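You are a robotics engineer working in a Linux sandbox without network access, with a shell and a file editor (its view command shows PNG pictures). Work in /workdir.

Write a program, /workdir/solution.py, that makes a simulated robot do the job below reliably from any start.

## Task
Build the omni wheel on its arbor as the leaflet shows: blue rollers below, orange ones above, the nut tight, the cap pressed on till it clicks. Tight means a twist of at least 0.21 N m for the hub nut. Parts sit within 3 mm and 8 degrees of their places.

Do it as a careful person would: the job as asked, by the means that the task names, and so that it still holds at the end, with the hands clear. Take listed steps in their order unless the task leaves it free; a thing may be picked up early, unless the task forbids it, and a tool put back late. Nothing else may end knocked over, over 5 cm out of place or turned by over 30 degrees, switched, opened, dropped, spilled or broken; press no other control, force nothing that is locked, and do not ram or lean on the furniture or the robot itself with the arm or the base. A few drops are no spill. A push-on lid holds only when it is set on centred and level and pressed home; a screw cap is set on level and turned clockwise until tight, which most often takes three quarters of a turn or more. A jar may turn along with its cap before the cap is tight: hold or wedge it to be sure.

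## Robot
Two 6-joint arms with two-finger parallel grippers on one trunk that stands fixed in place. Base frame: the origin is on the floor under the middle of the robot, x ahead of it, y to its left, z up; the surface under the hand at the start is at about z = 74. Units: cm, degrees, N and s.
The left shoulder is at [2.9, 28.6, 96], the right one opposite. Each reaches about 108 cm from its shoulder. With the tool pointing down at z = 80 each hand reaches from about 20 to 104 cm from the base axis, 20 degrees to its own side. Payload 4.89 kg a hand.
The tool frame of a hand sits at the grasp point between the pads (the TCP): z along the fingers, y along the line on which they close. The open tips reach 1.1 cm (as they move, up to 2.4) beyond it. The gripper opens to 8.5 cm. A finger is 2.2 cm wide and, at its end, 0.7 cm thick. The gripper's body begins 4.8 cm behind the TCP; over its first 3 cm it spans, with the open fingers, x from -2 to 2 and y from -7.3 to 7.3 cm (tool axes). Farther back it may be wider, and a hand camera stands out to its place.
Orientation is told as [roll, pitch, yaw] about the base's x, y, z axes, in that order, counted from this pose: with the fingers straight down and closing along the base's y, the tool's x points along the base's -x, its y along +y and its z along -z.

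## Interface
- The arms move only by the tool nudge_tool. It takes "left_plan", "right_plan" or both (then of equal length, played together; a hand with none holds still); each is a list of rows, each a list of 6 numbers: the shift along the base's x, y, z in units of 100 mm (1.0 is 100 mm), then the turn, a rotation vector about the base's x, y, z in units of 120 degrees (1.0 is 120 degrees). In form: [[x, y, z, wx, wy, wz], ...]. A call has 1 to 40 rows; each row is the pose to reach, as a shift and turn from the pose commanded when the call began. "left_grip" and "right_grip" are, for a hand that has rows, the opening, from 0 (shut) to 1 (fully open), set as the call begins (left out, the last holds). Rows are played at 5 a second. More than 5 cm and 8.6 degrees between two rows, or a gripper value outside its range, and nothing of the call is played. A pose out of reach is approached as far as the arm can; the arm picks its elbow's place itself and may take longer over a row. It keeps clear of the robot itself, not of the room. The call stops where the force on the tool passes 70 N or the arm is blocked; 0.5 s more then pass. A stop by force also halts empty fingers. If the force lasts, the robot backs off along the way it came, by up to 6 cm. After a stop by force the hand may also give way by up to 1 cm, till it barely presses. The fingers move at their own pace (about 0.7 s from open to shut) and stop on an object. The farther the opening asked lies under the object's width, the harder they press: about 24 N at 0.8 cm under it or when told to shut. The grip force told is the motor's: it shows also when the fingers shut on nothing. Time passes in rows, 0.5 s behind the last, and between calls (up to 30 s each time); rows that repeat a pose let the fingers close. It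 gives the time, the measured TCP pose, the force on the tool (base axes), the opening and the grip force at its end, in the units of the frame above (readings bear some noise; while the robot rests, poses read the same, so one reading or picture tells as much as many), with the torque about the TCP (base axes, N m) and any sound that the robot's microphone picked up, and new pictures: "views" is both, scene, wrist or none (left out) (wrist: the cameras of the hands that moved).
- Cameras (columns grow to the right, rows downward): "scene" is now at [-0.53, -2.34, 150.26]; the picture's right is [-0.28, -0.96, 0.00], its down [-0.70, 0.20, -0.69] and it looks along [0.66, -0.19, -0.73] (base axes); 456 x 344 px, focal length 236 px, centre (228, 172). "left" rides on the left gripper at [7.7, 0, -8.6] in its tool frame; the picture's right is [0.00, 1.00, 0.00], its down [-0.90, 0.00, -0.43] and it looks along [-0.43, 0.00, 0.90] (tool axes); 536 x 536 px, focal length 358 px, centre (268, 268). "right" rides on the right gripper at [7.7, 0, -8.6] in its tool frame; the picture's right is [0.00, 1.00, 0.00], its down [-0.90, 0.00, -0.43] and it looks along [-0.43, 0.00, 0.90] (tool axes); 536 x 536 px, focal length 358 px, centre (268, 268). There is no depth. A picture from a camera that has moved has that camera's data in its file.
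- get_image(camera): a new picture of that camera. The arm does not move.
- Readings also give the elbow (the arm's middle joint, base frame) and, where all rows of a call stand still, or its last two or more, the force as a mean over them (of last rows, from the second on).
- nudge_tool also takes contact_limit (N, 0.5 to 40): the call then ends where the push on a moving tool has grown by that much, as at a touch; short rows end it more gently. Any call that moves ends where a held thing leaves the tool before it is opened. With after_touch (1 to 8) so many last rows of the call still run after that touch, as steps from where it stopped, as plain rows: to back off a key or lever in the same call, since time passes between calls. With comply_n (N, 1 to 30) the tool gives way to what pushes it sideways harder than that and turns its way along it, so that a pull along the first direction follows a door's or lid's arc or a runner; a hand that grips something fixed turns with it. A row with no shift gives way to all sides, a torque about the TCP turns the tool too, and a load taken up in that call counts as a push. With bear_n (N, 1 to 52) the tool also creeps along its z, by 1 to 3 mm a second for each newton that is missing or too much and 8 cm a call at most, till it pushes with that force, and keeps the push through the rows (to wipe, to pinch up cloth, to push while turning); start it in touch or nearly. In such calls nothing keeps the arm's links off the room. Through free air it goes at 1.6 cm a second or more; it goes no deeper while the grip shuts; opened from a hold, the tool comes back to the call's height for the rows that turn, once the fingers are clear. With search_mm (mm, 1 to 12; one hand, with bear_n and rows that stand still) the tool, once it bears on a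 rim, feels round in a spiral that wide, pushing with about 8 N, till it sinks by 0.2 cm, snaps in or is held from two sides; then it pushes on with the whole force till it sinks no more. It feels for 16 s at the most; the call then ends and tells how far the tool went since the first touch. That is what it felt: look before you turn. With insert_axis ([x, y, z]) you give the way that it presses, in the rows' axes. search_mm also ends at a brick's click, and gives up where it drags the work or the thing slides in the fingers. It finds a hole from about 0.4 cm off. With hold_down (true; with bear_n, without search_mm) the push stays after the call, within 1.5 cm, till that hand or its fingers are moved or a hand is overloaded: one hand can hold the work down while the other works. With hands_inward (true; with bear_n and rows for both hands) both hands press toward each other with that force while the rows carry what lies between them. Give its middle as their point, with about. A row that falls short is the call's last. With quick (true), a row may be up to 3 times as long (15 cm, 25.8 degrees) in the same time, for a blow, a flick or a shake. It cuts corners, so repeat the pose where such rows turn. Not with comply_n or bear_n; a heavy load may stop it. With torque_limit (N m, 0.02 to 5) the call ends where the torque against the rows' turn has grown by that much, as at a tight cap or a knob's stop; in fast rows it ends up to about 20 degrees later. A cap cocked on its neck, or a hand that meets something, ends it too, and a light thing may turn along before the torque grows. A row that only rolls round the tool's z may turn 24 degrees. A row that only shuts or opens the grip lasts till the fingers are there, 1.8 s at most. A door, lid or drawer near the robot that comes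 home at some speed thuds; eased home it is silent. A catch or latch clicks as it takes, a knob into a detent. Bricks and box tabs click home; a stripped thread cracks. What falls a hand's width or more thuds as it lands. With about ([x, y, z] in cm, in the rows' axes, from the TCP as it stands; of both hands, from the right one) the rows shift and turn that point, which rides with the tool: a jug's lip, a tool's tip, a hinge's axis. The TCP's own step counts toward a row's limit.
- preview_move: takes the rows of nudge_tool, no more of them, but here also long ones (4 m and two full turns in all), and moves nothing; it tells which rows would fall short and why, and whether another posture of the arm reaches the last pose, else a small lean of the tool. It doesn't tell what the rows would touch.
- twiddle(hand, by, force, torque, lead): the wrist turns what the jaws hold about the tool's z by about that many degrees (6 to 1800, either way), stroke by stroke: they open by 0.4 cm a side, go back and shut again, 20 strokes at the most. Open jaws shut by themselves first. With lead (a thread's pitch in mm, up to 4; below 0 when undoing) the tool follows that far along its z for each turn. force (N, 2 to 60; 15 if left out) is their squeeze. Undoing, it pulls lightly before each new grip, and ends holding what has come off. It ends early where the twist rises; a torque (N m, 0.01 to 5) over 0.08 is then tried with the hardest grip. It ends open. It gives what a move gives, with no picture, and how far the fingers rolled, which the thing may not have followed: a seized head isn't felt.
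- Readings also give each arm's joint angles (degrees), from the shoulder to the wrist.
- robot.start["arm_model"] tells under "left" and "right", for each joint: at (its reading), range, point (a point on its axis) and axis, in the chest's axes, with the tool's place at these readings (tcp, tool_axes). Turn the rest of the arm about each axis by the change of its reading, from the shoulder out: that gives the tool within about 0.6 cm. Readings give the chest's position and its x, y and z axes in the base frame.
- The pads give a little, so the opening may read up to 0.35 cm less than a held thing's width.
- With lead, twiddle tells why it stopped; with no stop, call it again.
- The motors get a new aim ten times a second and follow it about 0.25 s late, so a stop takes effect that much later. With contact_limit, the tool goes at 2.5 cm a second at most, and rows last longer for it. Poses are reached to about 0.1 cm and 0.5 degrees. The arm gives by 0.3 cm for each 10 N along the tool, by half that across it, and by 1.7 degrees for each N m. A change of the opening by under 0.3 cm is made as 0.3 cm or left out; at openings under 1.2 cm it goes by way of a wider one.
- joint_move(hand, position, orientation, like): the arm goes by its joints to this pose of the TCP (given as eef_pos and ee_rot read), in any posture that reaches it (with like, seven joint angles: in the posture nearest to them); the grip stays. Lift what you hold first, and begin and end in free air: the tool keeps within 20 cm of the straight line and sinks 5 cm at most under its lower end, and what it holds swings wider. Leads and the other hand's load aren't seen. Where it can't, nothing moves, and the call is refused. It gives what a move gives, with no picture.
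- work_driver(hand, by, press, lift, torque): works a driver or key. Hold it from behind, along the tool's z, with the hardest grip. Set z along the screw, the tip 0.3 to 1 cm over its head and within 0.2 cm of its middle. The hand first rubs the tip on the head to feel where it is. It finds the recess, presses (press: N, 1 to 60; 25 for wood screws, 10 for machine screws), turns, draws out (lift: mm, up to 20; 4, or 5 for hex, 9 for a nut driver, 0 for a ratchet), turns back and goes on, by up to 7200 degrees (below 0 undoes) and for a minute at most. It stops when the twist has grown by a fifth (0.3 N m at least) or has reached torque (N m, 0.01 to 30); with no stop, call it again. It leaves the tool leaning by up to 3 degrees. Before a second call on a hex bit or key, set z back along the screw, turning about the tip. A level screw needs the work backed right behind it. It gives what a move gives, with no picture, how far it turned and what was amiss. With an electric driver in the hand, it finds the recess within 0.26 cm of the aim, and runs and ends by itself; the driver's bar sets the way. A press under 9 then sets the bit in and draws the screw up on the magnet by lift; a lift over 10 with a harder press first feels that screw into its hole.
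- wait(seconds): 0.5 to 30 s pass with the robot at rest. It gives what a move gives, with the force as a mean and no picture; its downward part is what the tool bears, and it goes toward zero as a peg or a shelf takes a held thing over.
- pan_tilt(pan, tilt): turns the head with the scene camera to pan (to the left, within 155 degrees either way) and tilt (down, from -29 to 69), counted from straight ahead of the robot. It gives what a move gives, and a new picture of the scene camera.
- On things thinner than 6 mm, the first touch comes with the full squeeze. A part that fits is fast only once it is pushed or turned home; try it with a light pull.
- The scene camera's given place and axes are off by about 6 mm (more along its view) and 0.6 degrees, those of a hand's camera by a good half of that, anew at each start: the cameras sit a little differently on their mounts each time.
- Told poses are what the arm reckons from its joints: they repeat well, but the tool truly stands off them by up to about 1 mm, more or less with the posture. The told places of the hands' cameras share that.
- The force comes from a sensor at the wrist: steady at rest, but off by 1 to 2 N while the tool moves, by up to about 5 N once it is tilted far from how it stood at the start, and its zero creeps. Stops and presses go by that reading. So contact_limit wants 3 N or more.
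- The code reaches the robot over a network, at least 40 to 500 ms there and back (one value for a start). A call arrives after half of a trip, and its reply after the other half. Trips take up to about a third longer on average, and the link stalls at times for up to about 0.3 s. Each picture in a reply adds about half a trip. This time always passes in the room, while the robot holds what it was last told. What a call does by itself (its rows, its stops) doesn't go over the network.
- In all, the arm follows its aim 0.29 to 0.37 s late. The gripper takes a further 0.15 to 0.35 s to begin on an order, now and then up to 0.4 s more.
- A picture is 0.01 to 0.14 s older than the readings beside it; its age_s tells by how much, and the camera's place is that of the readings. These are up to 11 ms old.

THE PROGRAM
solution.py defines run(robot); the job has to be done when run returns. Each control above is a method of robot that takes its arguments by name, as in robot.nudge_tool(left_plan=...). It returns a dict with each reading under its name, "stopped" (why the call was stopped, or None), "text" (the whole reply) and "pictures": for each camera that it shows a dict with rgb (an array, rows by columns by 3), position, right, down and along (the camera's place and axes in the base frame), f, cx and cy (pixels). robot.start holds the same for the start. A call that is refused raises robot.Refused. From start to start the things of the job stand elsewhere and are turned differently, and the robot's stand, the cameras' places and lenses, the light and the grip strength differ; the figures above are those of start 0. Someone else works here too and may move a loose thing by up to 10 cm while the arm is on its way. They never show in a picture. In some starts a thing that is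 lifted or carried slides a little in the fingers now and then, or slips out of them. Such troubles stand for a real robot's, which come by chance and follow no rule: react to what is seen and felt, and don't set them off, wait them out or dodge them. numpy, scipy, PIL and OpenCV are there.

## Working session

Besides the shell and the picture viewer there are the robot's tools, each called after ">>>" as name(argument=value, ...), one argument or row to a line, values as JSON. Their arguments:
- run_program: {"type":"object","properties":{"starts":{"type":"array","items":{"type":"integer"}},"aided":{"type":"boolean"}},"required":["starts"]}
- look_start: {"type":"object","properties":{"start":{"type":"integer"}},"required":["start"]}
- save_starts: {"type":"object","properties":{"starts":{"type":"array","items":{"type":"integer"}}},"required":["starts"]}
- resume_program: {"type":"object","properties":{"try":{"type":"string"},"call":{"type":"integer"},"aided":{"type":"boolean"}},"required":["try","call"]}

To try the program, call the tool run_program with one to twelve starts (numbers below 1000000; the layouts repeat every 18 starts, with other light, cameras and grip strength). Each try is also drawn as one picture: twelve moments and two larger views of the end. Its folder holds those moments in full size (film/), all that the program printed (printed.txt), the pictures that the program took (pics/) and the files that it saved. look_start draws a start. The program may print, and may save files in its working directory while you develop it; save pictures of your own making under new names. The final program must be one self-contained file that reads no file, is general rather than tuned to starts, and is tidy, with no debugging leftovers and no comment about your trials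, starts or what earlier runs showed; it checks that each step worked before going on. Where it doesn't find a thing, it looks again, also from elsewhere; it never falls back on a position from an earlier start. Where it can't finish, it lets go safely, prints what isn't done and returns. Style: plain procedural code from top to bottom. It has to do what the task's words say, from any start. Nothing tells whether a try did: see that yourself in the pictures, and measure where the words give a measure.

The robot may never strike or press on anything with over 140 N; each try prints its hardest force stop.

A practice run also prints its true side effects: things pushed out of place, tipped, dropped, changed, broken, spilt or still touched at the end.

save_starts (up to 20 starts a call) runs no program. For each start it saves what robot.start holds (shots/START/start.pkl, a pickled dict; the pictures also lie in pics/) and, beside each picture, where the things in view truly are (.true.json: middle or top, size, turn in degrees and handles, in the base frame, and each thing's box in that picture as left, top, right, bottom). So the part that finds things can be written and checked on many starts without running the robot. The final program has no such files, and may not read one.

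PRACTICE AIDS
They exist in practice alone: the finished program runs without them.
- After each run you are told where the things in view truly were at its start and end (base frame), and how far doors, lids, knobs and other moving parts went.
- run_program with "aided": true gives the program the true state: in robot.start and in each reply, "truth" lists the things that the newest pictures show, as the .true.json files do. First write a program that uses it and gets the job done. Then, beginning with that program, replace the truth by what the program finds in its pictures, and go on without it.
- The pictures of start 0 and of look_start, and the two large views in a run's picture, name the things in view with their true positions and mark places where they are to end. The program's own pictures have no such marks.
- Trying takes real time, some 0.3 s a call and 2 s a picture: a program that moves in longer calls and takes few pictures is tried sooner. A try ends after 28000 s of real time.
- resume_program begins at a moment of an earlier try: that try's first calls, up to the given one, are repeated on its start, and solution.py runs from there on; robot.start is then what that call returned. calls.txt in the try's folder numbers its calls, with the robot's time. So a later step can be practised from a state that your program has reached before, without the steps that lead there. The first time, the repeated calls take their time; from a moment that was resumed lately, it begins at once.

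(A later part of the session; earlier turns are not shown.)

View /workdir/view/a.png

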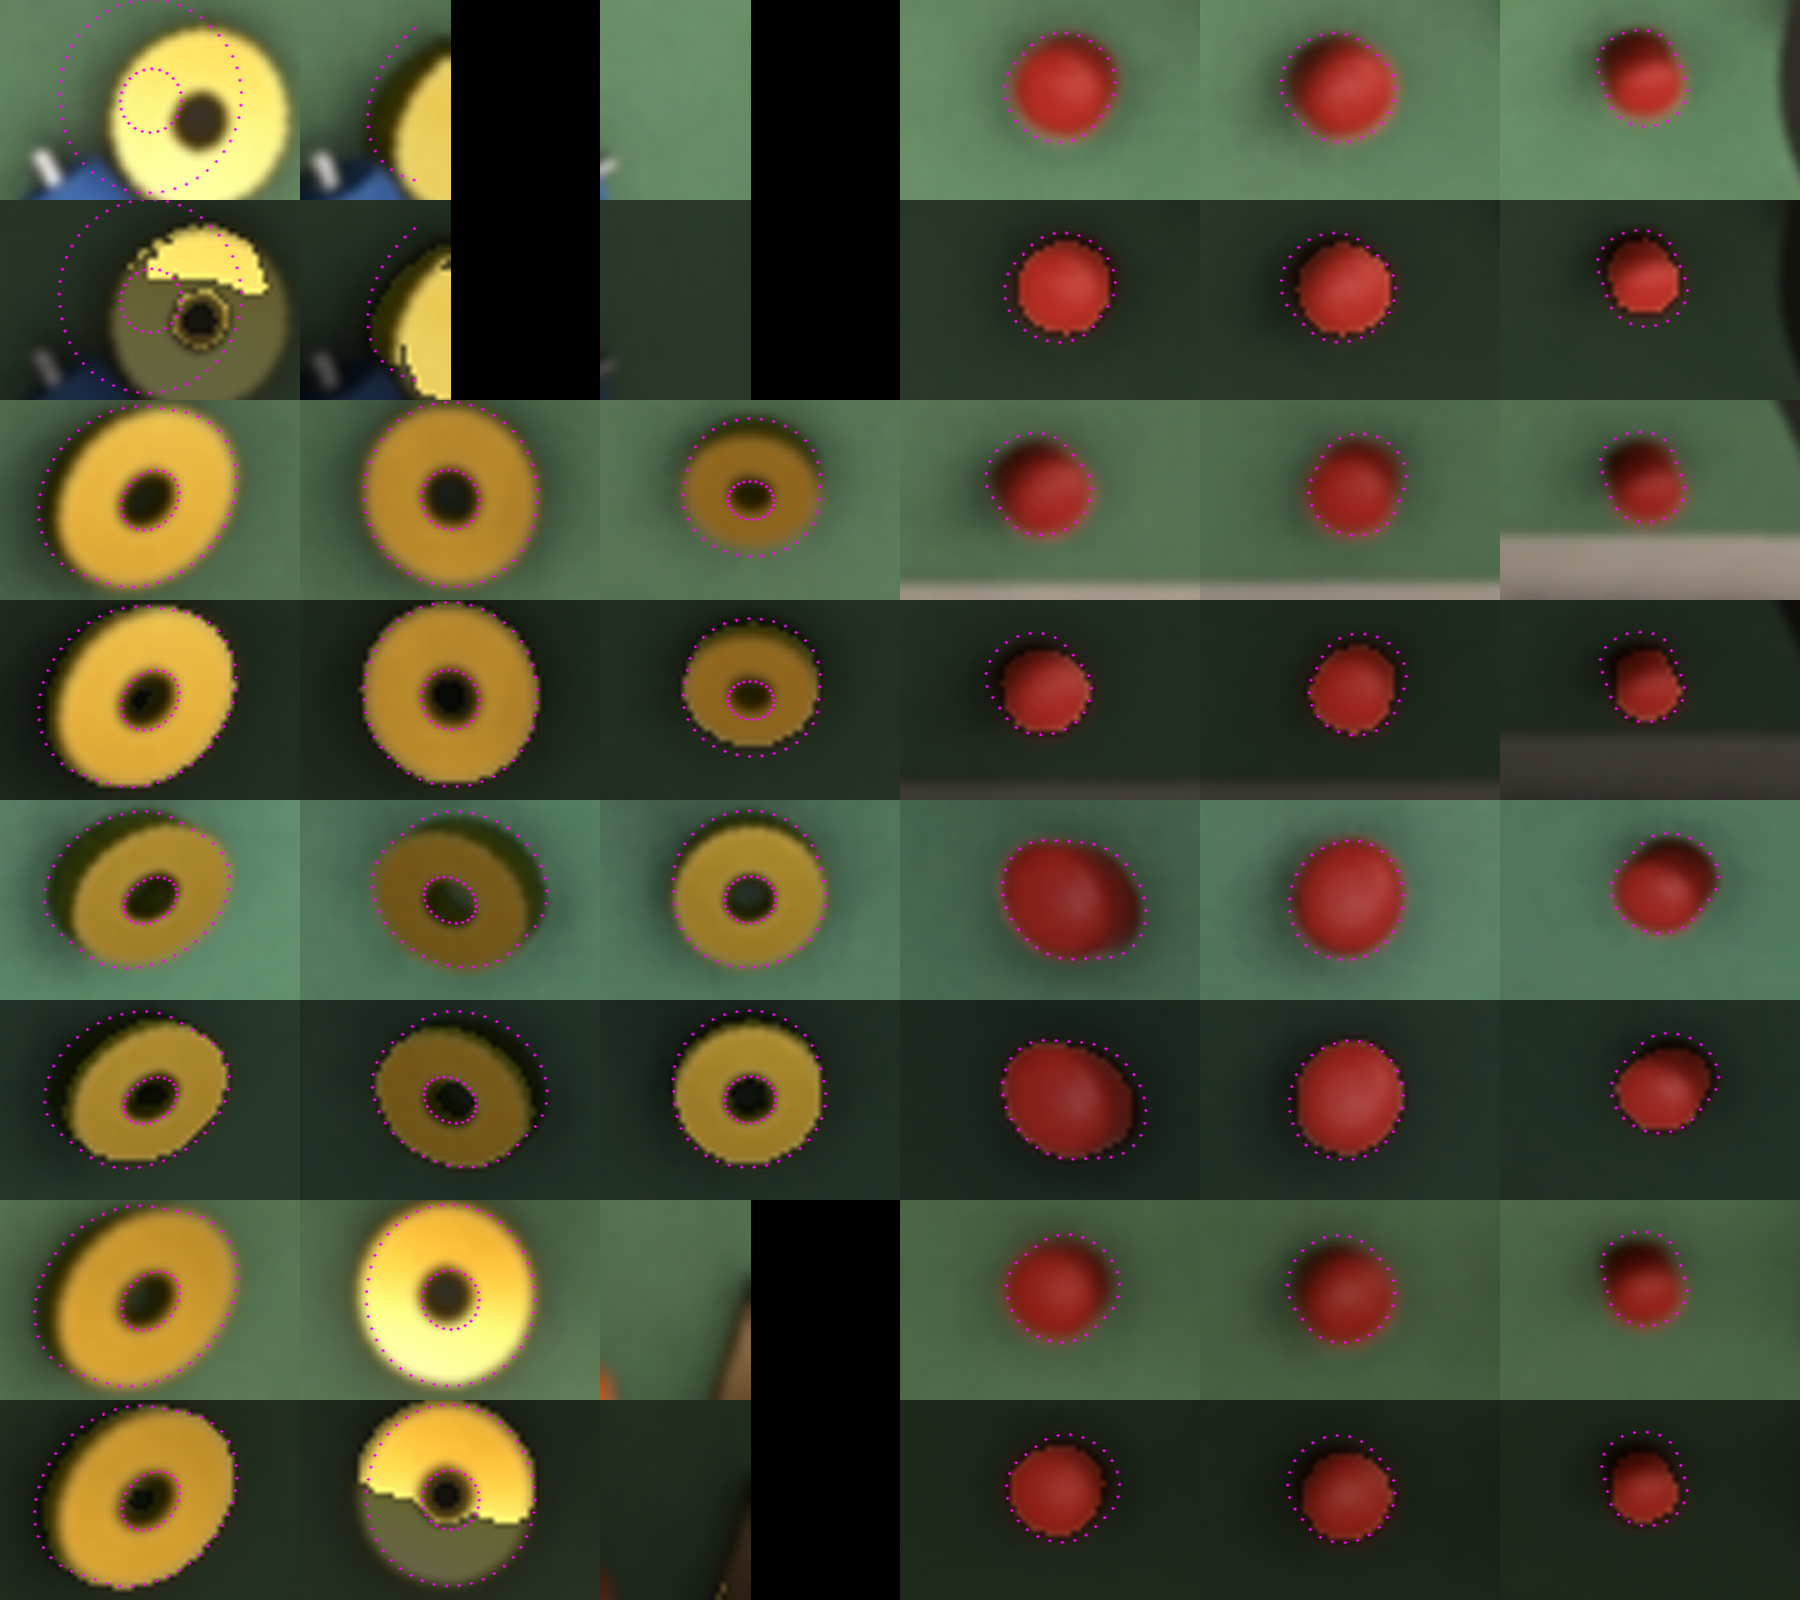

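```bash
cd /workdir; ls; ls dev; cat dev/build.sh; cat dev/p1_shapes.py
```

```text
__pycache__
dev
pics
runs
shots
solution.py
start0
view
ba0.py
base.py
build.sh
cal0.pkl
dbg.py
m.py
meas.py
meas2.py
mont.py
old_p1.py
old_p2.py
p1_shapes.py
p2_vision.py
p3_motion.py
p4_survey.py
t1.py
t10.py
t2.py
t3.py
t4.py
t5.py
t6.py
t7.py
t8.py
t9.py
truth.pkl
x0.npy
x1.py
x2.py
x3.py
x4.py
xc.py
#!/bin/bash
# usage: build.sh parts...
cd /workdir; out=""; for p in "$@"; do out="$out dev/$p.py"; done; cat $out > solution.py; python3 -m py_compile solution.py && wc -l solution.py
"""Builds the omni wheel on its arbor with the right hand, guided by that hand's camera and by touch.

Lengths are in cm, angles in degrees, forces in N. A "thing" is a dict with its kind, its place p and its axes R.
"""
from types import SimpleNamespace

import cv2
import numpy as np
from scipy.spatial.transform import Rotation

state = SimpleNamespace()


# ---------------------------------------------------------------- geometry

UP = np.array([0.0, 0.0, 1.0])
LEVEL = np.zeros(3)


def turned(vector):
    """Rotation matrix of a rotation vector in degrees."""
    return Rotation.from_rotvec(np.asarray(vector, float), degrees=True).as_matrix()


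def heading(angle):
    return np.array([np.cos(np.radians(angle)), np.sin(np.radians(angle)), 0.0])


def bearing(vector):
    return np.degrees(np.arctan2(vector[1], vector[0]))


def wrapped(angle, period=360):
    return (angle + period / 2) % period - period / 2


def spun(points, angle):
    return np.asarray(points, float) @ turned(angle * UP)[:2, :2].T


def ring(radius, corners=40, start=0.0):
    return np.array([radius * heading(start + 360 * k / corners)[:2] for k in range(corners)])


def pentagon(apothem):
    return ring(apothem / np.cos(np.radians(36)), 5, 36)


def block(x, y, half_x, half_y):
    return np.array([[x + a * half_x, y + b * half_y] for a, b in ((-1, -1), (1, -1), (1, 1), (-1, 1))])


def lattice(half_x, half_y, step):
    """Level grid of points about the origin, rows along y and columns along x."""
    x, y = np.meshgrid(*(step * np.arange(-int(half / step), int(half / step) + 1) for half in (half_x, half_y)))
    return np.dstack([x, y, 0 * x])


def upright(kind, place, yaw):
    return {"kind": kind, "p": np.array(place, float), "R": turned(yaw * UP)}


def placed(points, thing):
    return thing["p"] + points @ thing["R"].T


def relative(thing, frame):
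    return dict(thing, p=(thing["p"] - frame["p"]) @ frame["R"], R=frame["R"].T @ thing["R"])


def absolute(thing, frame):
    return dict(thing, p=placed(thing["p"], frame), R=frame["R"] @ thing["R"])


def apart(thing, other):
    return np.linalg.norm((thing["p"] - other["p"])[:2])


# ---------------------------------------------------------------- the parts

DECK = 2.1             # height of one carrier, which is also the step between the two rows of rollers
SEAT_RADIUS = 4.5      # from the arbor to the axle of a seated roller
SEAT_DEPTH = 0.45      # from a carrier's top down to that axle
STUD_TOP = 5.95        # from the lower carrier's top up to the end of the stud


def lobe(slot=0.0):
    """Outline of the lobe between the pockets at 0 and 72 degrees, with axle slots of the given half width."""
    notch = [(SEAT_RADIUS + a * slot, b) for a, b in ((-1, 1.57), (-1, 2.18), (1, 2.18), (1, 1.57))] if slot else []
    side = np.array([(3.36, 1.57)] + notch)
    rim = [5.33 * heading(a)[:2] for a in np.linspace(17.13, 54.87, 7)]
    return np.vstack([side, rim, spun(side[::-1] * [1, -1], 72)])


def star(start):
    return np.vstack([spun(lobe(), start + 72 * k) for k in range(5)])


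def roller_deck(start, floor):
    """Plate, slotted lobes and hub of a carrier whose top is at height 0 and whose first pocket is at start."""
    layers = ((0.0, floor, -0.6), (0.24, None, -0.15), (0.39, None, 0.0))
    lobes = [(spun(np.vstack([lobe(slot), 4.15 * heading(36)[:2]]), start + 72 * k), bottom, top)
             for k in range(5) for slot, bottom, top in layers]
    return [(spun(pentagon(3.36), start), floor, -1.08), (pentagon(1.75), -1.08, 0.0)] + lobes


def height_in(shape, at):
    index = np.clip(np.round((at[..., :2] + shape["half"]) / shape["cell"]), 0, len(shape["heights"]) - 1).astype(int)
    return shape["heights"][index[..., 1], index[..., 0]]


def prism_shape(prisms, rest, bore=None, rounded=(), **more):
    """Height map and edge samples of a stack of prisms (outline, bottom, top); rounded ones have no edges."""
    cell, half = 0.04, max(np.abs(outline).max() for outline, _, _ in prisms) + 0.5
    heights = np.full((int(2 * half / cell) + 1,) * 2, -99.0, np.float32)
    holes = [] if bore is None else [(bore, None, -99.0)]
    for outline, _, top in sorted([*prisms, *rounded], key=lambda prism: prism[2]) + holes:
        cv2.fillPoly(heights, [np.round((outline + half) / cell * 16).astype(np.int32)], top, shift=4)
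    shape, samples = {"heights": heights, "half": half, "cell": cell, "rest": rest, **more}, []
    for outline, bottom, top in prisms + [(outline[::-1], None, 0.0) for outline, _, _ in holes]:
        for a, b in zip(outline, np.roll(outline, -1, 0)):
            length = np.linalg.norm(b - a)
            along, count = (b - a) / length, max(1, int(length / 0.2))
            for share in (np.arange(count) + 0.5) / count:
                at, out = a + share * (b - a), np.array([along[1], -along[0]])
                beside = height_in(shape, at + 0.1 * out)
                if beside < top - 0.1 and height_in(shape, at - 0.1 * out) < top + 0.1:
                    samples.append([*at, top, *along, 0, 0])
                if bottom is not None and beside < bottom + 0.1:
                    samples.append([*at, bottom, *along, 0, 1])
    samples, cloud = np.array(samples), lattice(half, half, 0.12).reshape(-1, 3)
    cloud[:, 2] = height_in(shape, cloud)
    return dict(shape, points=samples[:, :3], tangents=samples[:, 3:6], low=samples[:, 6] > 0, cloud=cloud[cloud[:, 2] > -99])


def round_shape(profile, rest, hole=None, **more):
    """A convex solid about its z axis with the profile (z, radius), and a hole in its top face."""
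    hull = np.vstack([np.c_[ring(radius, 72), np.full(72, z)] for z, radius in profile])
    cloud = np.vstack([hull * [share, share, 1] for share in np.linspace(0, 1, 12)])
    return {"hull": hull, "cloud": cloud, "hole": hole, "rest": rest, **more}


def roller_shape(colour):
    """A barrel on its axle, which lies along x."""
    hull = round_shape([(z, 1.0 - 0.2 * (z / 1.5) ** 2) for z in np.linspace(-1.5, 1.5, 25)], 0)["hull"][:, ::-1]
    cloud = np.vstack([hull, lattice(2.1, 0.15, 0.1).reshape(-1, 3) + 0.15 * UP])
    return {"hull": hull, "cloud": cloud, "hole": None, "rest": 1.0, "colour": colour, "yaws": range(0, 180, 12)}


BORE = pentagon(1.01)
POST = [(pentagon(0.97), 0.0, 2.9), (ring(0.45, 12), 2.9, STUD_TOP)]
FORKS = [(block(x, y, 0.45, 0.7), 0.5, 1.85) for x in (-2.1, 2.1) for y in 4.4 * np.arange(-2, 3)]
FIFTH = range(0, 72, 4)
SHAPES = {  # rest is the height of a thing's origin over what it lies on
    "arbor": prism_shape(roller_deck(0, -1.48), 4.05, rounded=POST, yaws=FIFTH),
    "carrier": prism_shape([(star(0), -DECK, 0.65 - DECK)] + roller_deck(36, 0.65 - DECK), DECK, BORE, yaws=FIFTH),
    "cover": prism_shape([(star(36), -1.55, -0.9), (pentagon(1.75), -0.9, 0.0)], 1.55, BORE, yaws=FIFTH),
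    "blue": roller_shape("blue"),
    "orange": roller_shape("orange"),
    "washer": round_shape([(-0.3, 1.7), (0.0, 1.7)], 0.3, 0.52),
    "nut": round_shape([(-1.0, 1.48), (0.0, 1.48)], 1.0, 0.5, colour="brass"),
    "cap": round_shape([(-1.35, 0.9), (-0.25, 0.9), (-0.08, 0.82), (0.0, 0.66)], 1.35, colour="red"),
    "rack": prism_shape([(block(0, 0, 2.8, 11.0), 0.0, 0.5)] + FORKS, 0.0, colour="wood", yaws=range(0, 180, 5)),
    "stand": prism_shape([(block(0, 0, 2.2, 2.2), 0.0, 0.4), (ring(0.45, 12), 0.4, 1.7)], 0.0),
    "foot": prism_shape([(block(0, 0, 4.5, 6.0), 0.0, 0.6)], 0.0),
}
```

```bash
cd /workdir; cat dev/p2_vision.py
```

```text
# ---------------------------------------------------------------- seeing

MOUNT_PLACE = np.array([7.7, 0.0, -8.65])
MOUNT_AXES = np.array([[0.0, -0.9031, -0.4295], [1.0, 0.0, 0.0], [0.0, -0.4295, 0.9031]])
COLOURS = {  # hue range, least and greatest saturation
    "blue": (200, 240, 0.45, 1.0), "orange": (13, 31, 0.68, 1.0), "red": (-15, 11, 0.55, 1.0),
    "brass": (35, 66, 0.55, 1.0), "wood": (24, 44, 0.28, 0.66), "mat": (85, 170, 0.15, 0.55),
}


def tip_depth(opening):
    """How far the finger tips reach beyond the TCP."""
    return np.sqrt(5.75 ** 2 - (opening / 2 - 0.565) ** 2) - 3.3


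def finger_blocks(opening):
    """Convex pieces of the fingers and their links, as corner points in the tool frame."""
    tip, gap = tip_depth(opening), opening / 2
    pieces = [[(1.1, gap, tip), (1.1, gap + 0.75, tip), (1.1, gap, tip - 3.8), (1.1, gap + 0.75, tip - 3.8)],
              [(0.8, gap + 0.7, tip - 0.7), (0.8, gap + 1.4, tip - 0.7), (0.8, gap + 0.7, tip - 4), (0.8, gap + 1.4, tip - 4)],
              [(1.95, gap + 0.1, tip - 3.8), (1.95, gap + 1.5, tip - 3.8), (1.4, gap + 3.1, tip - 4.4),
               (1.4, 6.4 + 0.11 * opening, -6.8), (1.95, 0.9, -6.8)]]
    return [np.array([(s * x, side * y, z) for x, y, z in piece for s in (-1, 1)]) for piece in pieces for side in (-1, 1)]


def make_view(picture, opening):
    """A picture with the pose of the tool that carried the camera."""
    axes = np.array([picture["right"], picture["down"], picture["along"]], float).T @ MOUNT_AXES.T
    axes = Rotation.from_matrix(axes).as_matrix()
    rgb = cv2.GaussianBlur(picture["rgb"].astype(np.float32), (0, 0), 0.7)
    return {"p": np.array(picture["position"], float) - axes @ MOUNT_PLACE, "R": axes, "f": picture["f"],
            "centre": np.array([picture["cx"], picture["cy"]]) - 0.5, "rgb": rgb, "opening": opening,
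            "hsv": cv2.cvtColor(rgb / 255, cv2.COLOR_RGB2HSV), "masks": {}}


def eye(view):
    """Place and axes of the camera, with the calibrated error of its mount."""
    return view["p"] + view["R"] @ state.lens_place, view["R"] @ state.lens_axes


def project(view, points):
    place, axes = eye(view)
    local = (points - place) @ axes
    return local[..., :2] / np.maximum(local[..., 2:], 0.1) * view["f"] + view["centre"]


def sample(image, pixels):
    pixels = pixels.astype(np.float32)
    flat = pixels if pixels.ndim == 3 else pixels[None]
    values = cv2.remap(image, flat[..., 0], flat[..., 1], cv2.INTER_LINEAR)
    return values if pixels.ndim == 3 else values[0]


def mask(view, name):
    """Pixels of a colour, or ("clear") those that neither the hand nor the picture's border spoils."""
    if name not in view["masks"]:
        hue, saturation, value = cv2.split(view["hsv"])
        if name == "clear":
            found = np.zeros(hue.shape, np.uint8)
            found[3:-40, 3:-3] = 1
            for piece in finger_blocks(view["opening"]):
                corners = project(view, placed(piece, view))
                cv2.fillConvexPoly(found, cv2.convexHull(corners.round().astype(np.int32)), 0)
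            found = cv2.erode(found, np.ones((7, 7), np.uint8))
        else:
            first, last, pale, strong = COLOURS[name]
            found = ((hue - first) % 360 <= last - first) & (saturation >= pale) & (saturation <= strong) & (value > 0.09)
        view["masks"][name] = found.astype(np.float32)
    return view["masks"][name]


def hidden(thing, points, place):
    """Which points the body of a prism-shaped thing hides from a camera at place."""
    shape = SHAPES[thing["kind"]]
    points, place = (points - thing["p"]) @ thing["R"], (place - thing["p"]) @ thing["R"]
    rays = place - points
    rays /= np.linalg.norm(rays, axis=1, keepdims=True)
    steps = points[:, None] + rays[:, None] * np.r_[np.arange(0.2, 3, 0.15), np.arange(3, 11, 0.4)][:, None]
    return (height_in(shape, steps) > steps[..., 2] + 0.03).any(1)


def contour(thing, view):
    """Visible edge points of a thing, their normals in the picture, and which of them lie on its silhouette."""
    shape, (place, _) = SHAPES[thing["kind"]], eye(view)
    if "hull" in shape:
        cloud = placed(shape["hull"], thing)
        pixels = project(view, cloud)
        order = cv2.convexHull((pixels - pixels.mean(0)).astype(np.float32), returnPoints=False)[:, 0]
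        order = np.r_[order, order[0]]
        path = np.r_[0, np.cumsum(np.linalg.norm(np.diff(pixels[order], axis=0), axis=1))]
        marks = np.linspace(0, path[-1], int(np.clip(path[-1] / 2.5, 20, 120)), endpoint=False)
        points, ahead, behind = (np.stack([np.interp((marks + shift) % path[-1], path, c) for c in cloud[order].T], 1)
                                 for shift in (0, 1, -1))
        tangents, outer = ahead - behind, np.ones(len(points), bool)
        if shape["hole"]:
            circle = placed(np.c_[ring(shape["hole"], 24), np.zeros(24)], thing)
            points = np.vstack([points, circle])
            tangents = np.vstack([tangents, np.roll(circle, -1, 0) - np.roll(circle, 1, 0)])
            outer = np.r_[outer, np.zeros(24, bool)]
    else:
        points, tangents = placed(shape["points"], thing), shape["tangents"] @ thing["R"].T
        rays = (place - points) / np.linalg.norm(place - points, axis=1, keepdims=True)
        facing = (np.cross(tangents, thing["R"][:, 2]) * rays).sum(1)
        keep = ~hidden(thing, points, place) & (~shape["low"] | (facing > 0.2))
        points, tangents, outer = points[keep], tangents[keep], np.zeros(keep.sum(), bool)
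    keep = sample(mask(view, "clear"), project(view, points)) > 0.99 if len(points) else outer
    for other in thing.get("behind", []):
        keep &= ~hidden(other, points, place)
    points, tangents, outer = points[keep], tangents[keep], outer[keep]
    along = project(view, points + 0.01 * tangents) - project(view, points)
    along /= np.linalg.norm(along, axis=1, keepdims=True) + 1e-9
    return points, np.c_[along[:, 1], -along[:, 0]], outer


def edge_offsets(view, pixels, normals, outer, colour, reach):
    """Distance along each normal to the likeliest edge in the picture; nan where there is none."""
    steps = np.arange(-reach - 1.5, reach + 1.6, 0.5)
    lines = pixels[:, None] + steps[None, :, None] * normals[:, None]
    side = normals[:, None, ::-1] * [1, -1]
    rgb = sum(sample(view["rgb"], lines + k * side) for k in (-1, 0, 1)) / 3
    channels = rgb @ np.array([[0.33, 1, 0], [0.33, -1, 0.8], [0.33, 0, -0.8]]) * [0.4 if colour else 1.2, 1, 1]
    slope = np.linalg.norm(channels[:, 4:] - channels[:, :-4], axis=2) / np.sqrt(rgb[:, 2:-2].mean(2) + 20)
    before, here, after = slope[:, :-2], slope[:, 1:-1], slope[:, 2:]
    steps, lines = steps[3:-3], lines[:, 3:-3]
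    score = np.where((here >= before) & (here > after) & (here > 0.35), np.sqrt(here), 0) * np.exp(-(steps / reach) ** 2)
    if colour:
        inside, outside = (sample(mask(view, colour), lines + k * normals[:, None]) for k in (-2.5, 3))
        score *= ~outer[:, None] | ((inside > 0.5) & (outside < 0.5))
    rows, best = np.arange(len(pixels)), score.argmax(1)
    before, here, after = before[rows, best], here[rows, best], after[rows, best]
    offsets = steps[best] + 0.25 * (after - before) / np.maximum(2 * here - before - after, 1e-6)
    return np.where(score[rows, best] > 0, offsets, np.nan)


def refine(thing, views, spread, reaches=(7, 5, 3, 2, 2), calibrate=False):
    """Fits a thing's pose to the edges in the views, and with calibrate the camera's mount as well.

    spread holds the doubt about the given pose along and about the thing's own axes. The result's "support" is the share
    of the visible edges that the pictures bear out, and "seen" their number.
    """
    thing, frame, colour = dict(thing), thing["R"], SHAPES[thing["kind"]].get("colour")
    doubt = np.r_[spread[:3], np.radians(spread[3:]), [0.5] * 3, [0.01] * 3, [0.015] * 3 * len(views)] + 1e-5
    doubt[6:12] *= 1 if calibrate else 1e-4
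    total = np.zeros(len(doubt))
    for reach in reaches:
        slopes, misses = [np.zeros((0, len(doubt)))], [np.zeros(0)]
        for k, view in enumerate(views):
            view = dict(view, p=view["p"] + total[12 + 3 * k:15 + 3 * k])
            points, normals, outer = contour(thing, view)
            if len(points) == 0:
                continue
            place, axes = eye(view)
            local = (points - place) @ axes
            pull = np.c_[normals, -(normals * local[:, :2]).sum(1) / local[:, 2]] * view["f"] / local[:, 2:] @ axes.T
            slope = np.zeros((len(points), len(doubt)))
            slope[:, :6] = np.c_[pull @ frame, np.cross(points - thing["p"], pull) @ frame]
            slope[:, 6:12] = -np.c_[pull @ view["R"], np.cross(points - place, pull) @ view["R"]]
            slope[:, 12 + 3 * k:15 + 3 * k] = -pull
            slopes.append(slope)
            misses.append(edge_offsets(view, project(view, points), normals, outer, colour, reach))
        slope, miss = np.vstack(slopes), np.concatenate(misses)
        thing["seen"], found = len(miss), np.isfinite(miss)
        slope, miss, step = slope[found], miss[found], np.zeros(len(doubt))
        for scale in reach * np.array([0.7, 0.4, 0.25, 0.2]):
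            weight = 1 / (1 + ((miss - slope @ step) / scale) ** 2) ** 2 / 0.6 ** 2
            step = np.linalg.solve(slope.T * weight @ slope + np.diag(doubt ** -2.0),
                                   slope.T * weight @ miss - total / doubt ** 2)
        total += step
        thing["p"] = thing["p"] + frame @ step[:3]
        thing["R"] = turned(np.degrees(frame @ step[3:6])) @ thing["R"]
        thing["support"] = (np.abs(miss - slope @ step) < 0.9).sum() / max(thing["seen"], 1)
        if calibrate:
            state.lens_place = state.lens_place + step[6:9]
            state.lens_axes = turned(np.degrees(step[9:12])) @ state.lens_axes
            for view in views:
                view["masks"].pop("clear", None)
    return thing


# ---------------------------------------------------------------- searching

GRID = 0.2


def silhouette(view, things):
    covered = np.zeros(view["rgb"].shape[:2], np.uint8)
    for thing in things:
        outline = project(view, placed(SHAPES[thing["kind"]]["hull"], thing))
        cv2.fillConvexPoly(covered, cv2.convexHull(outline.round().astype(np.int32)), 1)
    return cv2.dilate(covered, np.ones((9, 9), np.uint8))


def lay_out(views, grid, colour):
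    """The views as seen from above on a level grid: the share of a colour, or else the edges' doubled directions."""
    total, weight = 0, 0
    for view in views:
        pixels = project(view, grid)
        clear = sample(mask(view, "clear"), pixels)
        if colour:
            seated = silhouette(view, [thing for thing in state.built if thing["kind"] == colour])
            layer = sample(mask(view, colour) * (1 - seated), pixels)
        else:
            flat = np.log(sample(view["rgb"], pixels) + 12)
            slope = cv2.Sobel(flat, -1, 1, 0) + 1j * cv2.Sobel(flat, -1, 0, 1)
            layer = (slope ** 2).sum(2) / ((np.abs(slope) ** 2).sum(2) + 0.5)
        total, weight = total + clear * layer, weight + clear
    field = total / np.maximum(weight, 1)
    return [cv2.GaussianBlur(part.astype(np.float32), (0, 0), 1.0) for part in (field.real, field.imag)]


def stencil(shape):
    """Points and weights that match a resting thing: its footprint if it has a colour, else its upper edges."""
    if "colour" in shape:
        corners = shape.get("hull", shape["cloud"])
        outline = cv2.convexHull(corners[:, :2].astype(np.float32))
        points = lattice(*np.abs(corners).max(0)[:2] + 1, GRID).reshape(-1, 3) + UP * np.median(corners[:, 2])
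        depth = np.array([cv2.pointPolygonTest(outline, tuple(point[:2]), True) for point in points])
        inside, around = depth > 0, (depth < -0.3) & (depth > -0.9)
        return points, inside / inside.sum() - 0.7 * around / around.sum()
    if "hull" in shape:
        points = np.c_[np.vstack([ring(shape["hull"].max(), 48), ring(shape["hole"], 24)]), np.zeros(72)]
        normals = points[:, 0] + 1j * points[:, 1]
    else:
        points, normals = shape["points"][~shape["low"]], shape["tangents"][~shape["low"]] @ [1j, -1, 0]
    return points, (normals / np.abs(normals)) ** 2 / len(points)


def matches(kind, views, area, lifts):
    """Rough poses of the things of a kind in an area (a frame with half sizes), the best match first."""
    shape = SHAPES[kind]
    colour, (points, weights) = shape.get("colour"), stencil(shape)
    size = int(np.linalg.norm(points[:, :2], axis=1).max() / GRID) + 2
    grid = placed(lattice(*np.add(area["half"], size * GRID), GRID), area)
    levels = np.round(points[:, 2] / 0.8)
    scores, poses = [], []
    for lift in lifts:
        grid[..., 2] = state.floor + lift + shape["rest"]
        fields = {level: lay_out(views, grid + UP * points[levels == level, 2].mean(), colour) for level in set(levels)}
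        for yaw in shape.get("yaws", [0]):
            cells, score = np.round(spun(points[:, :2], yaw) / GRID).astype(int) + size, -0.01 * lift
            for level, field in fields.items():
                kernel = np.zeros((2 * size + 1,) * 2, complex)
                np.add.at(kernel, tuple(cells[levels == level].T[::-1]), weights[levels == level])
                kernel *= 1 if colour else np.exp(2j * np.radians(yaw))
                score += cv2.filter2D(field[0], -1, kernel.real) + (0 if colour else cv2.filter2D(field[1], -1, kernel.imag))
            scores.append(score[size:-size, size:-size])
            poses.append((grid[0, 0, 2], yaw + bearing(area["R"][:, 0])))
    best, which, grid = np.max(scores, 0), np.argmax(scores, 0), grid[size:-size, size:-size]
    found = []
    while len(found) < 8 and best.max() > (0.3 if colour else 0.12):
        at = np.unravel_index(best.argmax(), best.shape)
        height, yaw = poses[which[at]]
        found.append(dict(upright(kind, [*grid[at][:2], height], yaw), score=best[at]))
        best[np.linalg.norm(grid - grid[at], axis=2) < 0.75 * size * GRID] = 0
    return found
```

```bash
cd /workdir; cat dev/p3_motion.py; cat dev/p4_survey.py; cat dev/x4.py; cat dev/xc.py; cat dev/t9.py
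```

```text
# ---------------------------------------------------------------- moving

DOWN = np.diag([-1.0, 1.0, -1.0])
REACH = 81.0           # greatest distance from the shoulder to the first joint of the wrist
MAX_YAW = 130


def attitude(yaw, lean=LEVEL):
    """Tool axes: fingers down, turned by yaw, then leaned by a level rotation vector."""
    return turned(lean) @ turned(yaw * UP) @ DOWN


def lean_and_yaw(axes):
    pivot = np.cross(-UP, axes[:, 2])
    lean = pivot / max(np.linalg.norm(pivot), 1e-9) * np.degrees(np.arccos(min(1.0, -axes[2, 2])))
    return lean, bearing(-(turned(-lean) @ axes)[:, 0])


def stretch(pose):
    """Distance from the shoulder to the wrist that a tool pose needs."""
    wrist = pose["p"] - 24.2 * pose["R"][:, 2] - state.shoulder
    across = heading(bearing(wrist) - np.degrees(np.arcsin(13.3 / np.linalg.norm(wrist[:2]))) + 90)
    link = np.cross(across, pose["R"][:, 2])
    return np.linalg.norm(wrist + 10 * link / np.linalg.norm(link) - 13.3 * across)


def within_reach(pose, pivot):
    """The pose, leaned about pivot toward the robot as far as the arm's reach demands."""
    lean = turned(heading(bearing(pivot - state.shoulder) - 90))
    for _ in range(40):
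        if stretch(pose) > REACH:
            pose = {"p": pivot + lean @ (pose["p"] - pivot), "R": lean @ pose["R"]}
    return pose


def shifted(pose, shift):
    return dict(pose, p=pose["p"] + shift)


def reading(name):
    return np.array(state.reply["right_" + name], float)


def read_pose():
    return {"p": reading("eef_pos"), "R": Rotation.from_euler("xyz", reading("ee_rot"), degrees=True).as_matrix() @ DOWN}


def between(first, last, pace):
    """Poses that lead from first to last in even steps, without turning the wrist through its end."""
    first, last = (np.hstack([pose["p"], *lean_and_yaw(pose["R"])]) for pose in (first, last))
    turn = np.linalg.norm((last - first)[3:6]) + abs(last[6] - first[6])
    count = int(max(1, np.ceil(np.linalg.norm((last - first)[:3]) / pace), np.ceil(turn / 8)))
    return [{"p": row[:3], "R": attitude(row[6], row[3:6])} for row in np.linspace(first, last, count + 1)[1:]]


def move(*poses, pace=4.0, opening=None, rest=0, **options):
    """Leads the tool through the poses at pace cm a row; tells whether it got there."""
    path = [state.tool]
    for pose in poses:
        path += between(path[-1], pose, pace)
    path = path[1:] + path[-1:] * rest
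    if opening is not None:
        options["right_grip"] = opening / 8.5
    while path:
        start, part, path = state.tool, path[:30], path[30:]
        rows = [[*(pose["p"] - start["p"]) / 10, *Rotation.from_matrix(pose["R"] @ start["R"].T).as_rotvec(degrees=True) / 120]
                for pose in part]
        state.reply = state.robot.nudge_tool(right_plan=rows, **dict(options, views="none") if path else options)
        state.tool, line = part[-1], part[-1]["p"] - start["p"]
        if state.reply["stopped"] and "contact_limit" in options:
            state.tool = shifted(start, line * (line @ (reading("eef_pos") - start["p"])) / (line @ line))
            return False
        if state.reply["stopped"] or "out of reach" in state.reply["text"]:
            state.tool = read_pose()
            return False
    return True


def look(*poses, **options):
    """Moves, then takes a picture with the hand's camera, whose place also corrects the reckoned pose."""
    move(*poses, rest=1, views="wrist", **options)
    view = make_view(state.reply["pictures"]["right"], float(reading("opening")))
    drift = view["p"] - state.tool["p"]
    state.tool = shifted(state.tool, drift - 0.75 * np.clip(drift, -0.15, 0.15))
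    return view


def viewpoint(target, distance, yaw, lean=LEVEL):
    """Tool pose from which the camera sees target a little off the picture's middle, away from the fingers."""
    axes = attitude(yaw, lean)
    return within_reach({"p": target - axes @ (MOUNT_PLACE + distance * np.array([-0.28, 0.0, 0.96])), "R": axes}, target)


# ---------------------------------------------------------------- the bench

PARTS = {"blue": 5, "carrier": 1, "orange": 5, "cover": 1, "washer": 1, "nut": 1, "cap": 1}
LIFTS = (0.0, 0.6, 1.2)    # how far over the mat a loose part may rest


class Unfinished(Exception):
    """The job cannot be carried on."""


def outline_mat(green, grid):
    """Frame and half sizes of the largest green patch, with x across the bench; None unless it is mat-sized."""
    count, labels, stats, _ = cv2.connectedComponentsWithStats(cv2.morphologyEx(np.uint8(green), cv2.MORPH_OPEN, np.ones((3, 3))))
    if count < 2:
        return None
    points = grid[labels == 1 + stats[1:, cv2.CC_STAT_AREA].argmax()]
    middle, _, angle = cv2.minAreaRect(points[:, :2].astype(np.float32))
    mat = upright("mat", [*middle, state.floor], wrapped(angle, 90))
    mat["half"] = np.abs((points - mat["p"]) @ mat["R"]).max(0)[:2]
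    return mat if mat["half"].min() > 10 else None


def find_mat():
    """Finds the green mat roughly with the head camera."""
    for pan in (None, -20, 10, -45, 40):
        reply = state.robot.start if pan is None else state.robot.pan_tilt(pan=pan, tilt=46)
        picture, grid = reply["pictures"]["scene"], lattice(50, 80, 0.5) + [75, 0, state.floor]
        local = (grid - picture["position"]) @ np.array([picture["right"], picture["down"], picture["along"]]).T
        pixels = local[..., :2] / np.maximum(local[..., 2:], 1) * picture["f"] + [picture["cx"], picture["cy"]]
        hsv = cv2.cvtColor(sample(picture["rgb"].astype(np.float32), pixels) / 255, cv2.COLOR_RGB2HSV)
        state.mat = outline_mat(mask({"hsv": hsv, "masks": {}}, "mat"), grid)
        if state.mat:
            return
    raise Unfinished("the mat was not found")


def overview(yaw=0):
    """Pictures of the whole mat and the bench around it."""
    x, y = state.mat["half"] * [0.5, 0.72]
    targets = placed(np.array([(-x, -y, 0), (-x, 0, 0), (-x, y, 0), (x, y, 0), (x, 0, 0), (x, -y, 0)]), state.mat)
    poses = [viewpoint(target, 35, yaw) for target in targets]
    move(within_reach(shifted(state.tool, UP * max(0, state.floor + 17 - state.tool["p"][2])), state.tool["p"]), opening=8.5)
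    return [look(pose) for pose in poses]


def recognise(kind, views, area, lifts=LIFTS):
    """The things of a kind whose edges the views bear out, the best match first."""
    found = []
    for thing in matches(kind, views, area, lifts):
        if not found or thing["score"] > 0.55 * found[0]["score"]:
            thing = refine(thing, views, doubt_about(kind), (9, 6, 4, 3, 2))
            if thing["support"] > 0.4 and thing["seen"] > 15:
                found.append(thing)
    return found


def doubt_about(kind):
    if kind in ("blue", "orange"):
        return [0.5, 0.5, 0.5, 0, 6, 10]
    return [0.5, 0.5, 0.5, 2, 2, 5 if "yaws" in SHAPES[kind] else 0]


def find_wheel():
    """Finds the lower carrier on its arbor and, from several sides of it, how the camera sits on the hand."""
    for yaw in (0, 30, -30):
        views = overview(yaw)
        grid = placed(lattice(*state.mat["half"] + 10, GRID), state.mat)
        state.mat = outline_mat(lay_out(views, grid, "mat")[0] > 0.5, grid) or state.mat
        for wheel in matches("arbor", views, state.mat, [0.0])[:2]:
            sides = [(0, 15), (0, -20), (-65, 0), (-125, -20), (-90, 18), (65, 0), (125, -20), (90, 18)]
            close = [look(viewpoint(wheel["p"], 23, yaw, pitch * heading(yaw - 90))) for yaw, pitch in sides]
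            state.lens_place, state.lens_axes = MOUNT_PLACE, MOUNT_AXES
            wheel = refine(wheel, close[:2], [0.7, 0.7, 0.7, 0, 0, 4], (14, 10, 7, 5))
            state.wheel = refine(wheel, close, [1, 1, 1, 0, 0, 4], (20, 14, 10, 7, 5, 3, 2, 2), calibrate=True)
            if state.wheel["support"] > 0.5:
                state.floor = state.mat["p"][2] = state.wheel["p"][2] - SHAPES["arbor"]["rest"]
                return views
    raise Unfinished("the lower carrier was not found on its arbor")


def take_stock(views, margin=7):
    """Notes where the loose parts and the fixtures are."""
    area = dict(shifted(state.mat, -state.mat["R"][:, 0]), half=state.mat["half"] + [margin / 2, margin])
    state.loose = []
    for kind, count in PARTS.items():
        missing = count - sum(thing["kind"] == kind for thing in state.built)
        found = recognise(kind, views, area) if missing else []
        state.loose += [thing for thing in found if apart(thing, state.wheel) > 5][:missing]

def run(robot):
    state.robot,state.reply=robot,robot.start
    state.tool=read_pose();state.floor=74.2;state.built=[]
    state.shoulder=np.add(robot.start['chest position'],np.array(robot.start['chest axes']).T@robot.start['arm_model']['right']['point'][0])
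    state.lens_place, state.lens_axes = MOUNT_PLACE, MOUNT_AXES
    dy=40-robot.start['left_eef_pos'][1]
    robot.nudge_tool(left_plan=[[0,dy/10*k/10,0,0,0,0] for k in range(1,11)])
    global make_view
    mv=make_view;P=[]
    def make_view(p,o): P.append((p,o));return mv(p,o)
    import time;t0=time.time()
    find_mat();m0=state.mat
    try:
        views=find_wheel()
        print(show(state.wheel),state.lens_place-MOUNT_PLACE,Rotation.from_matrix(state.lens_axes@MOUNT_AXES.T).as_rotvec(degrees=True),state.mat['p'],state.mat['half'],time.time()-t0)
    finally: pickle.dump((P,m0),open('P.pkl','wb'))

import pickle
np.set_printoptions(suppress=True,linewidth=170,precision=3)
def overlay(view,things,zoom=2,half=None):
    im=cv2.resize(np.clip(view['rgb'],0,255).astype(np.uint8),None,fx=zoom,fy=zoom,interpolation=cv2.INTER_CUBIC)
    for t in things:
        pts,n,o=contour(t,view)
        for u in project(view,pts): cv2.circle(im,tuple(np.round(((u+.5)*zoom-.5)*8).astype(int)),7,(255,0,255),-1,cv2.LINE_AA,3)
    if half:
        c=((project(view,things[0]['p'])+.5)*zoom).astype(int);h=int(half*zoom)
        im=cv2.copyMakeBorder(im,h,h,h,h,0);c=np.clip(c,0,536*zoom-1);im=im[c[1]:c[1]+2*h,c[0]:c[0]+2*h]
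    return im
def show(t): return '%s p %s x %s z %s yaw %.1f sup %.2f n %d sc %.2f'%(t['kind'],t['p'].round(3),t['R'][:,0].round(3),t['R'][:,2].round(3),bearing(t['R'][:,0]),t.get('support',-1),t.get('seen',-1),t.get('score',-1))
def sheet(ims,cols,out='view/a.png'):
    ims=list(ims)
    while len(ims)%cols: ims.append(ims[0]*0)
    cv2.imwrite(out,np.vstack([np.hstack(ims[i:i+cols]) for i in range(0,len(ims),cols)])[...,::-1])
import time,glob,sys
for f in ('p1_shapes','p2_vision','p3_motion','p4_survey','xc'): exec(open(f'dev/{f}.py').read())
T=pickle.load(open('dev/truth.pkl','rb'));ims=[]
N={'blue':'blue roller','orange':'orange roller','carrier':'middle carrier','cover':'wheel cover','washer':'hub washer','nut':'hub nut','cap':'hub cap'}
def load(s):
    P,state.mat=pickle.load(open(f'runs/011_start{s}/P.pkl','rb'))
    V=[make_view(*p) for p in P];state.floor=74.2;state.built=[];state.lens_place, state.lens_axes = MOUNT_PLACE, MOUNT_AXES
    views,close=V[:6],V[6:14]
    grid = placed(lattice(*state.mat["half"] + 10, GRID), state.mat)
    state.mat = outline_mat(lay_out(views, grid, "mat")[0] > 0.5, grid)
    m=matches("arbor", views, state.mat, [0.0])
    wheel = refine(m[0], close[:2], [0.7, 0.7, 0.7, 0, 0, 4], (14, 10, 7, 5))
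    state.wheel = refine(wheel, close, [1, 1, 1, 0, 0, 4], (20, 14, 10, 7, 5, 3, 2, 2), calibrate=True)
    state.floor = state.mat["p"][2] = state.wheel["p"][2] - SHAPES["arbor"]["rest"]
    for v in views: v['masks'].pop('clear',None)
    return views,close,[round(float(x['score']),2) for x in m]
if __name__=='__main__':
  for s in [int(a) for a in sys.argv[1:]] or (0,1,2,3,4,8,9,12,13,15,16,17):
    t0=time.time();views,close,m=load(s);t1=time.time()
    area = dict(shifted(state.mat, -state.mat["R"][:, 0]), half=state.mat["half"] + [3.5, 7])
    out=f'{s} arbor {m} '
    for kind in list(PARTS)+['rack']:
        f=recognise(kind,views,area,(0,) if kind=='rack' else LIFTS);out+=f'\n   {kind}:'
        for t in f:
            c=[np.array(u['centre']) for u in T[s] if u['name']==N.get(kind)]
            d=min(c,key=lambda c:np.linalg.norm(c[:2]-t['p'][:2])) if c else None
            e=np.linalg.norm(d[:2]-t['p'][:2]) if c else 99
            out+=' [%.2f %.2f %s]'%(t['score'],t['support'],('%.2f %+.2f'%(e,t['p'][2]-(d[2] if kind in('blue','orange') else 74.2+SHAPES[kind]['rest'])) if e<1 else '?? %s'%t['p'].round(1)))
    print(out.replace('\n   c',' c').replace('\n   w',' w').replace('\n   n',' n').replace('\n   r',' r'),'%.1f %.1f'%(t1-t0,time.time()-t1),flush=True)
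```

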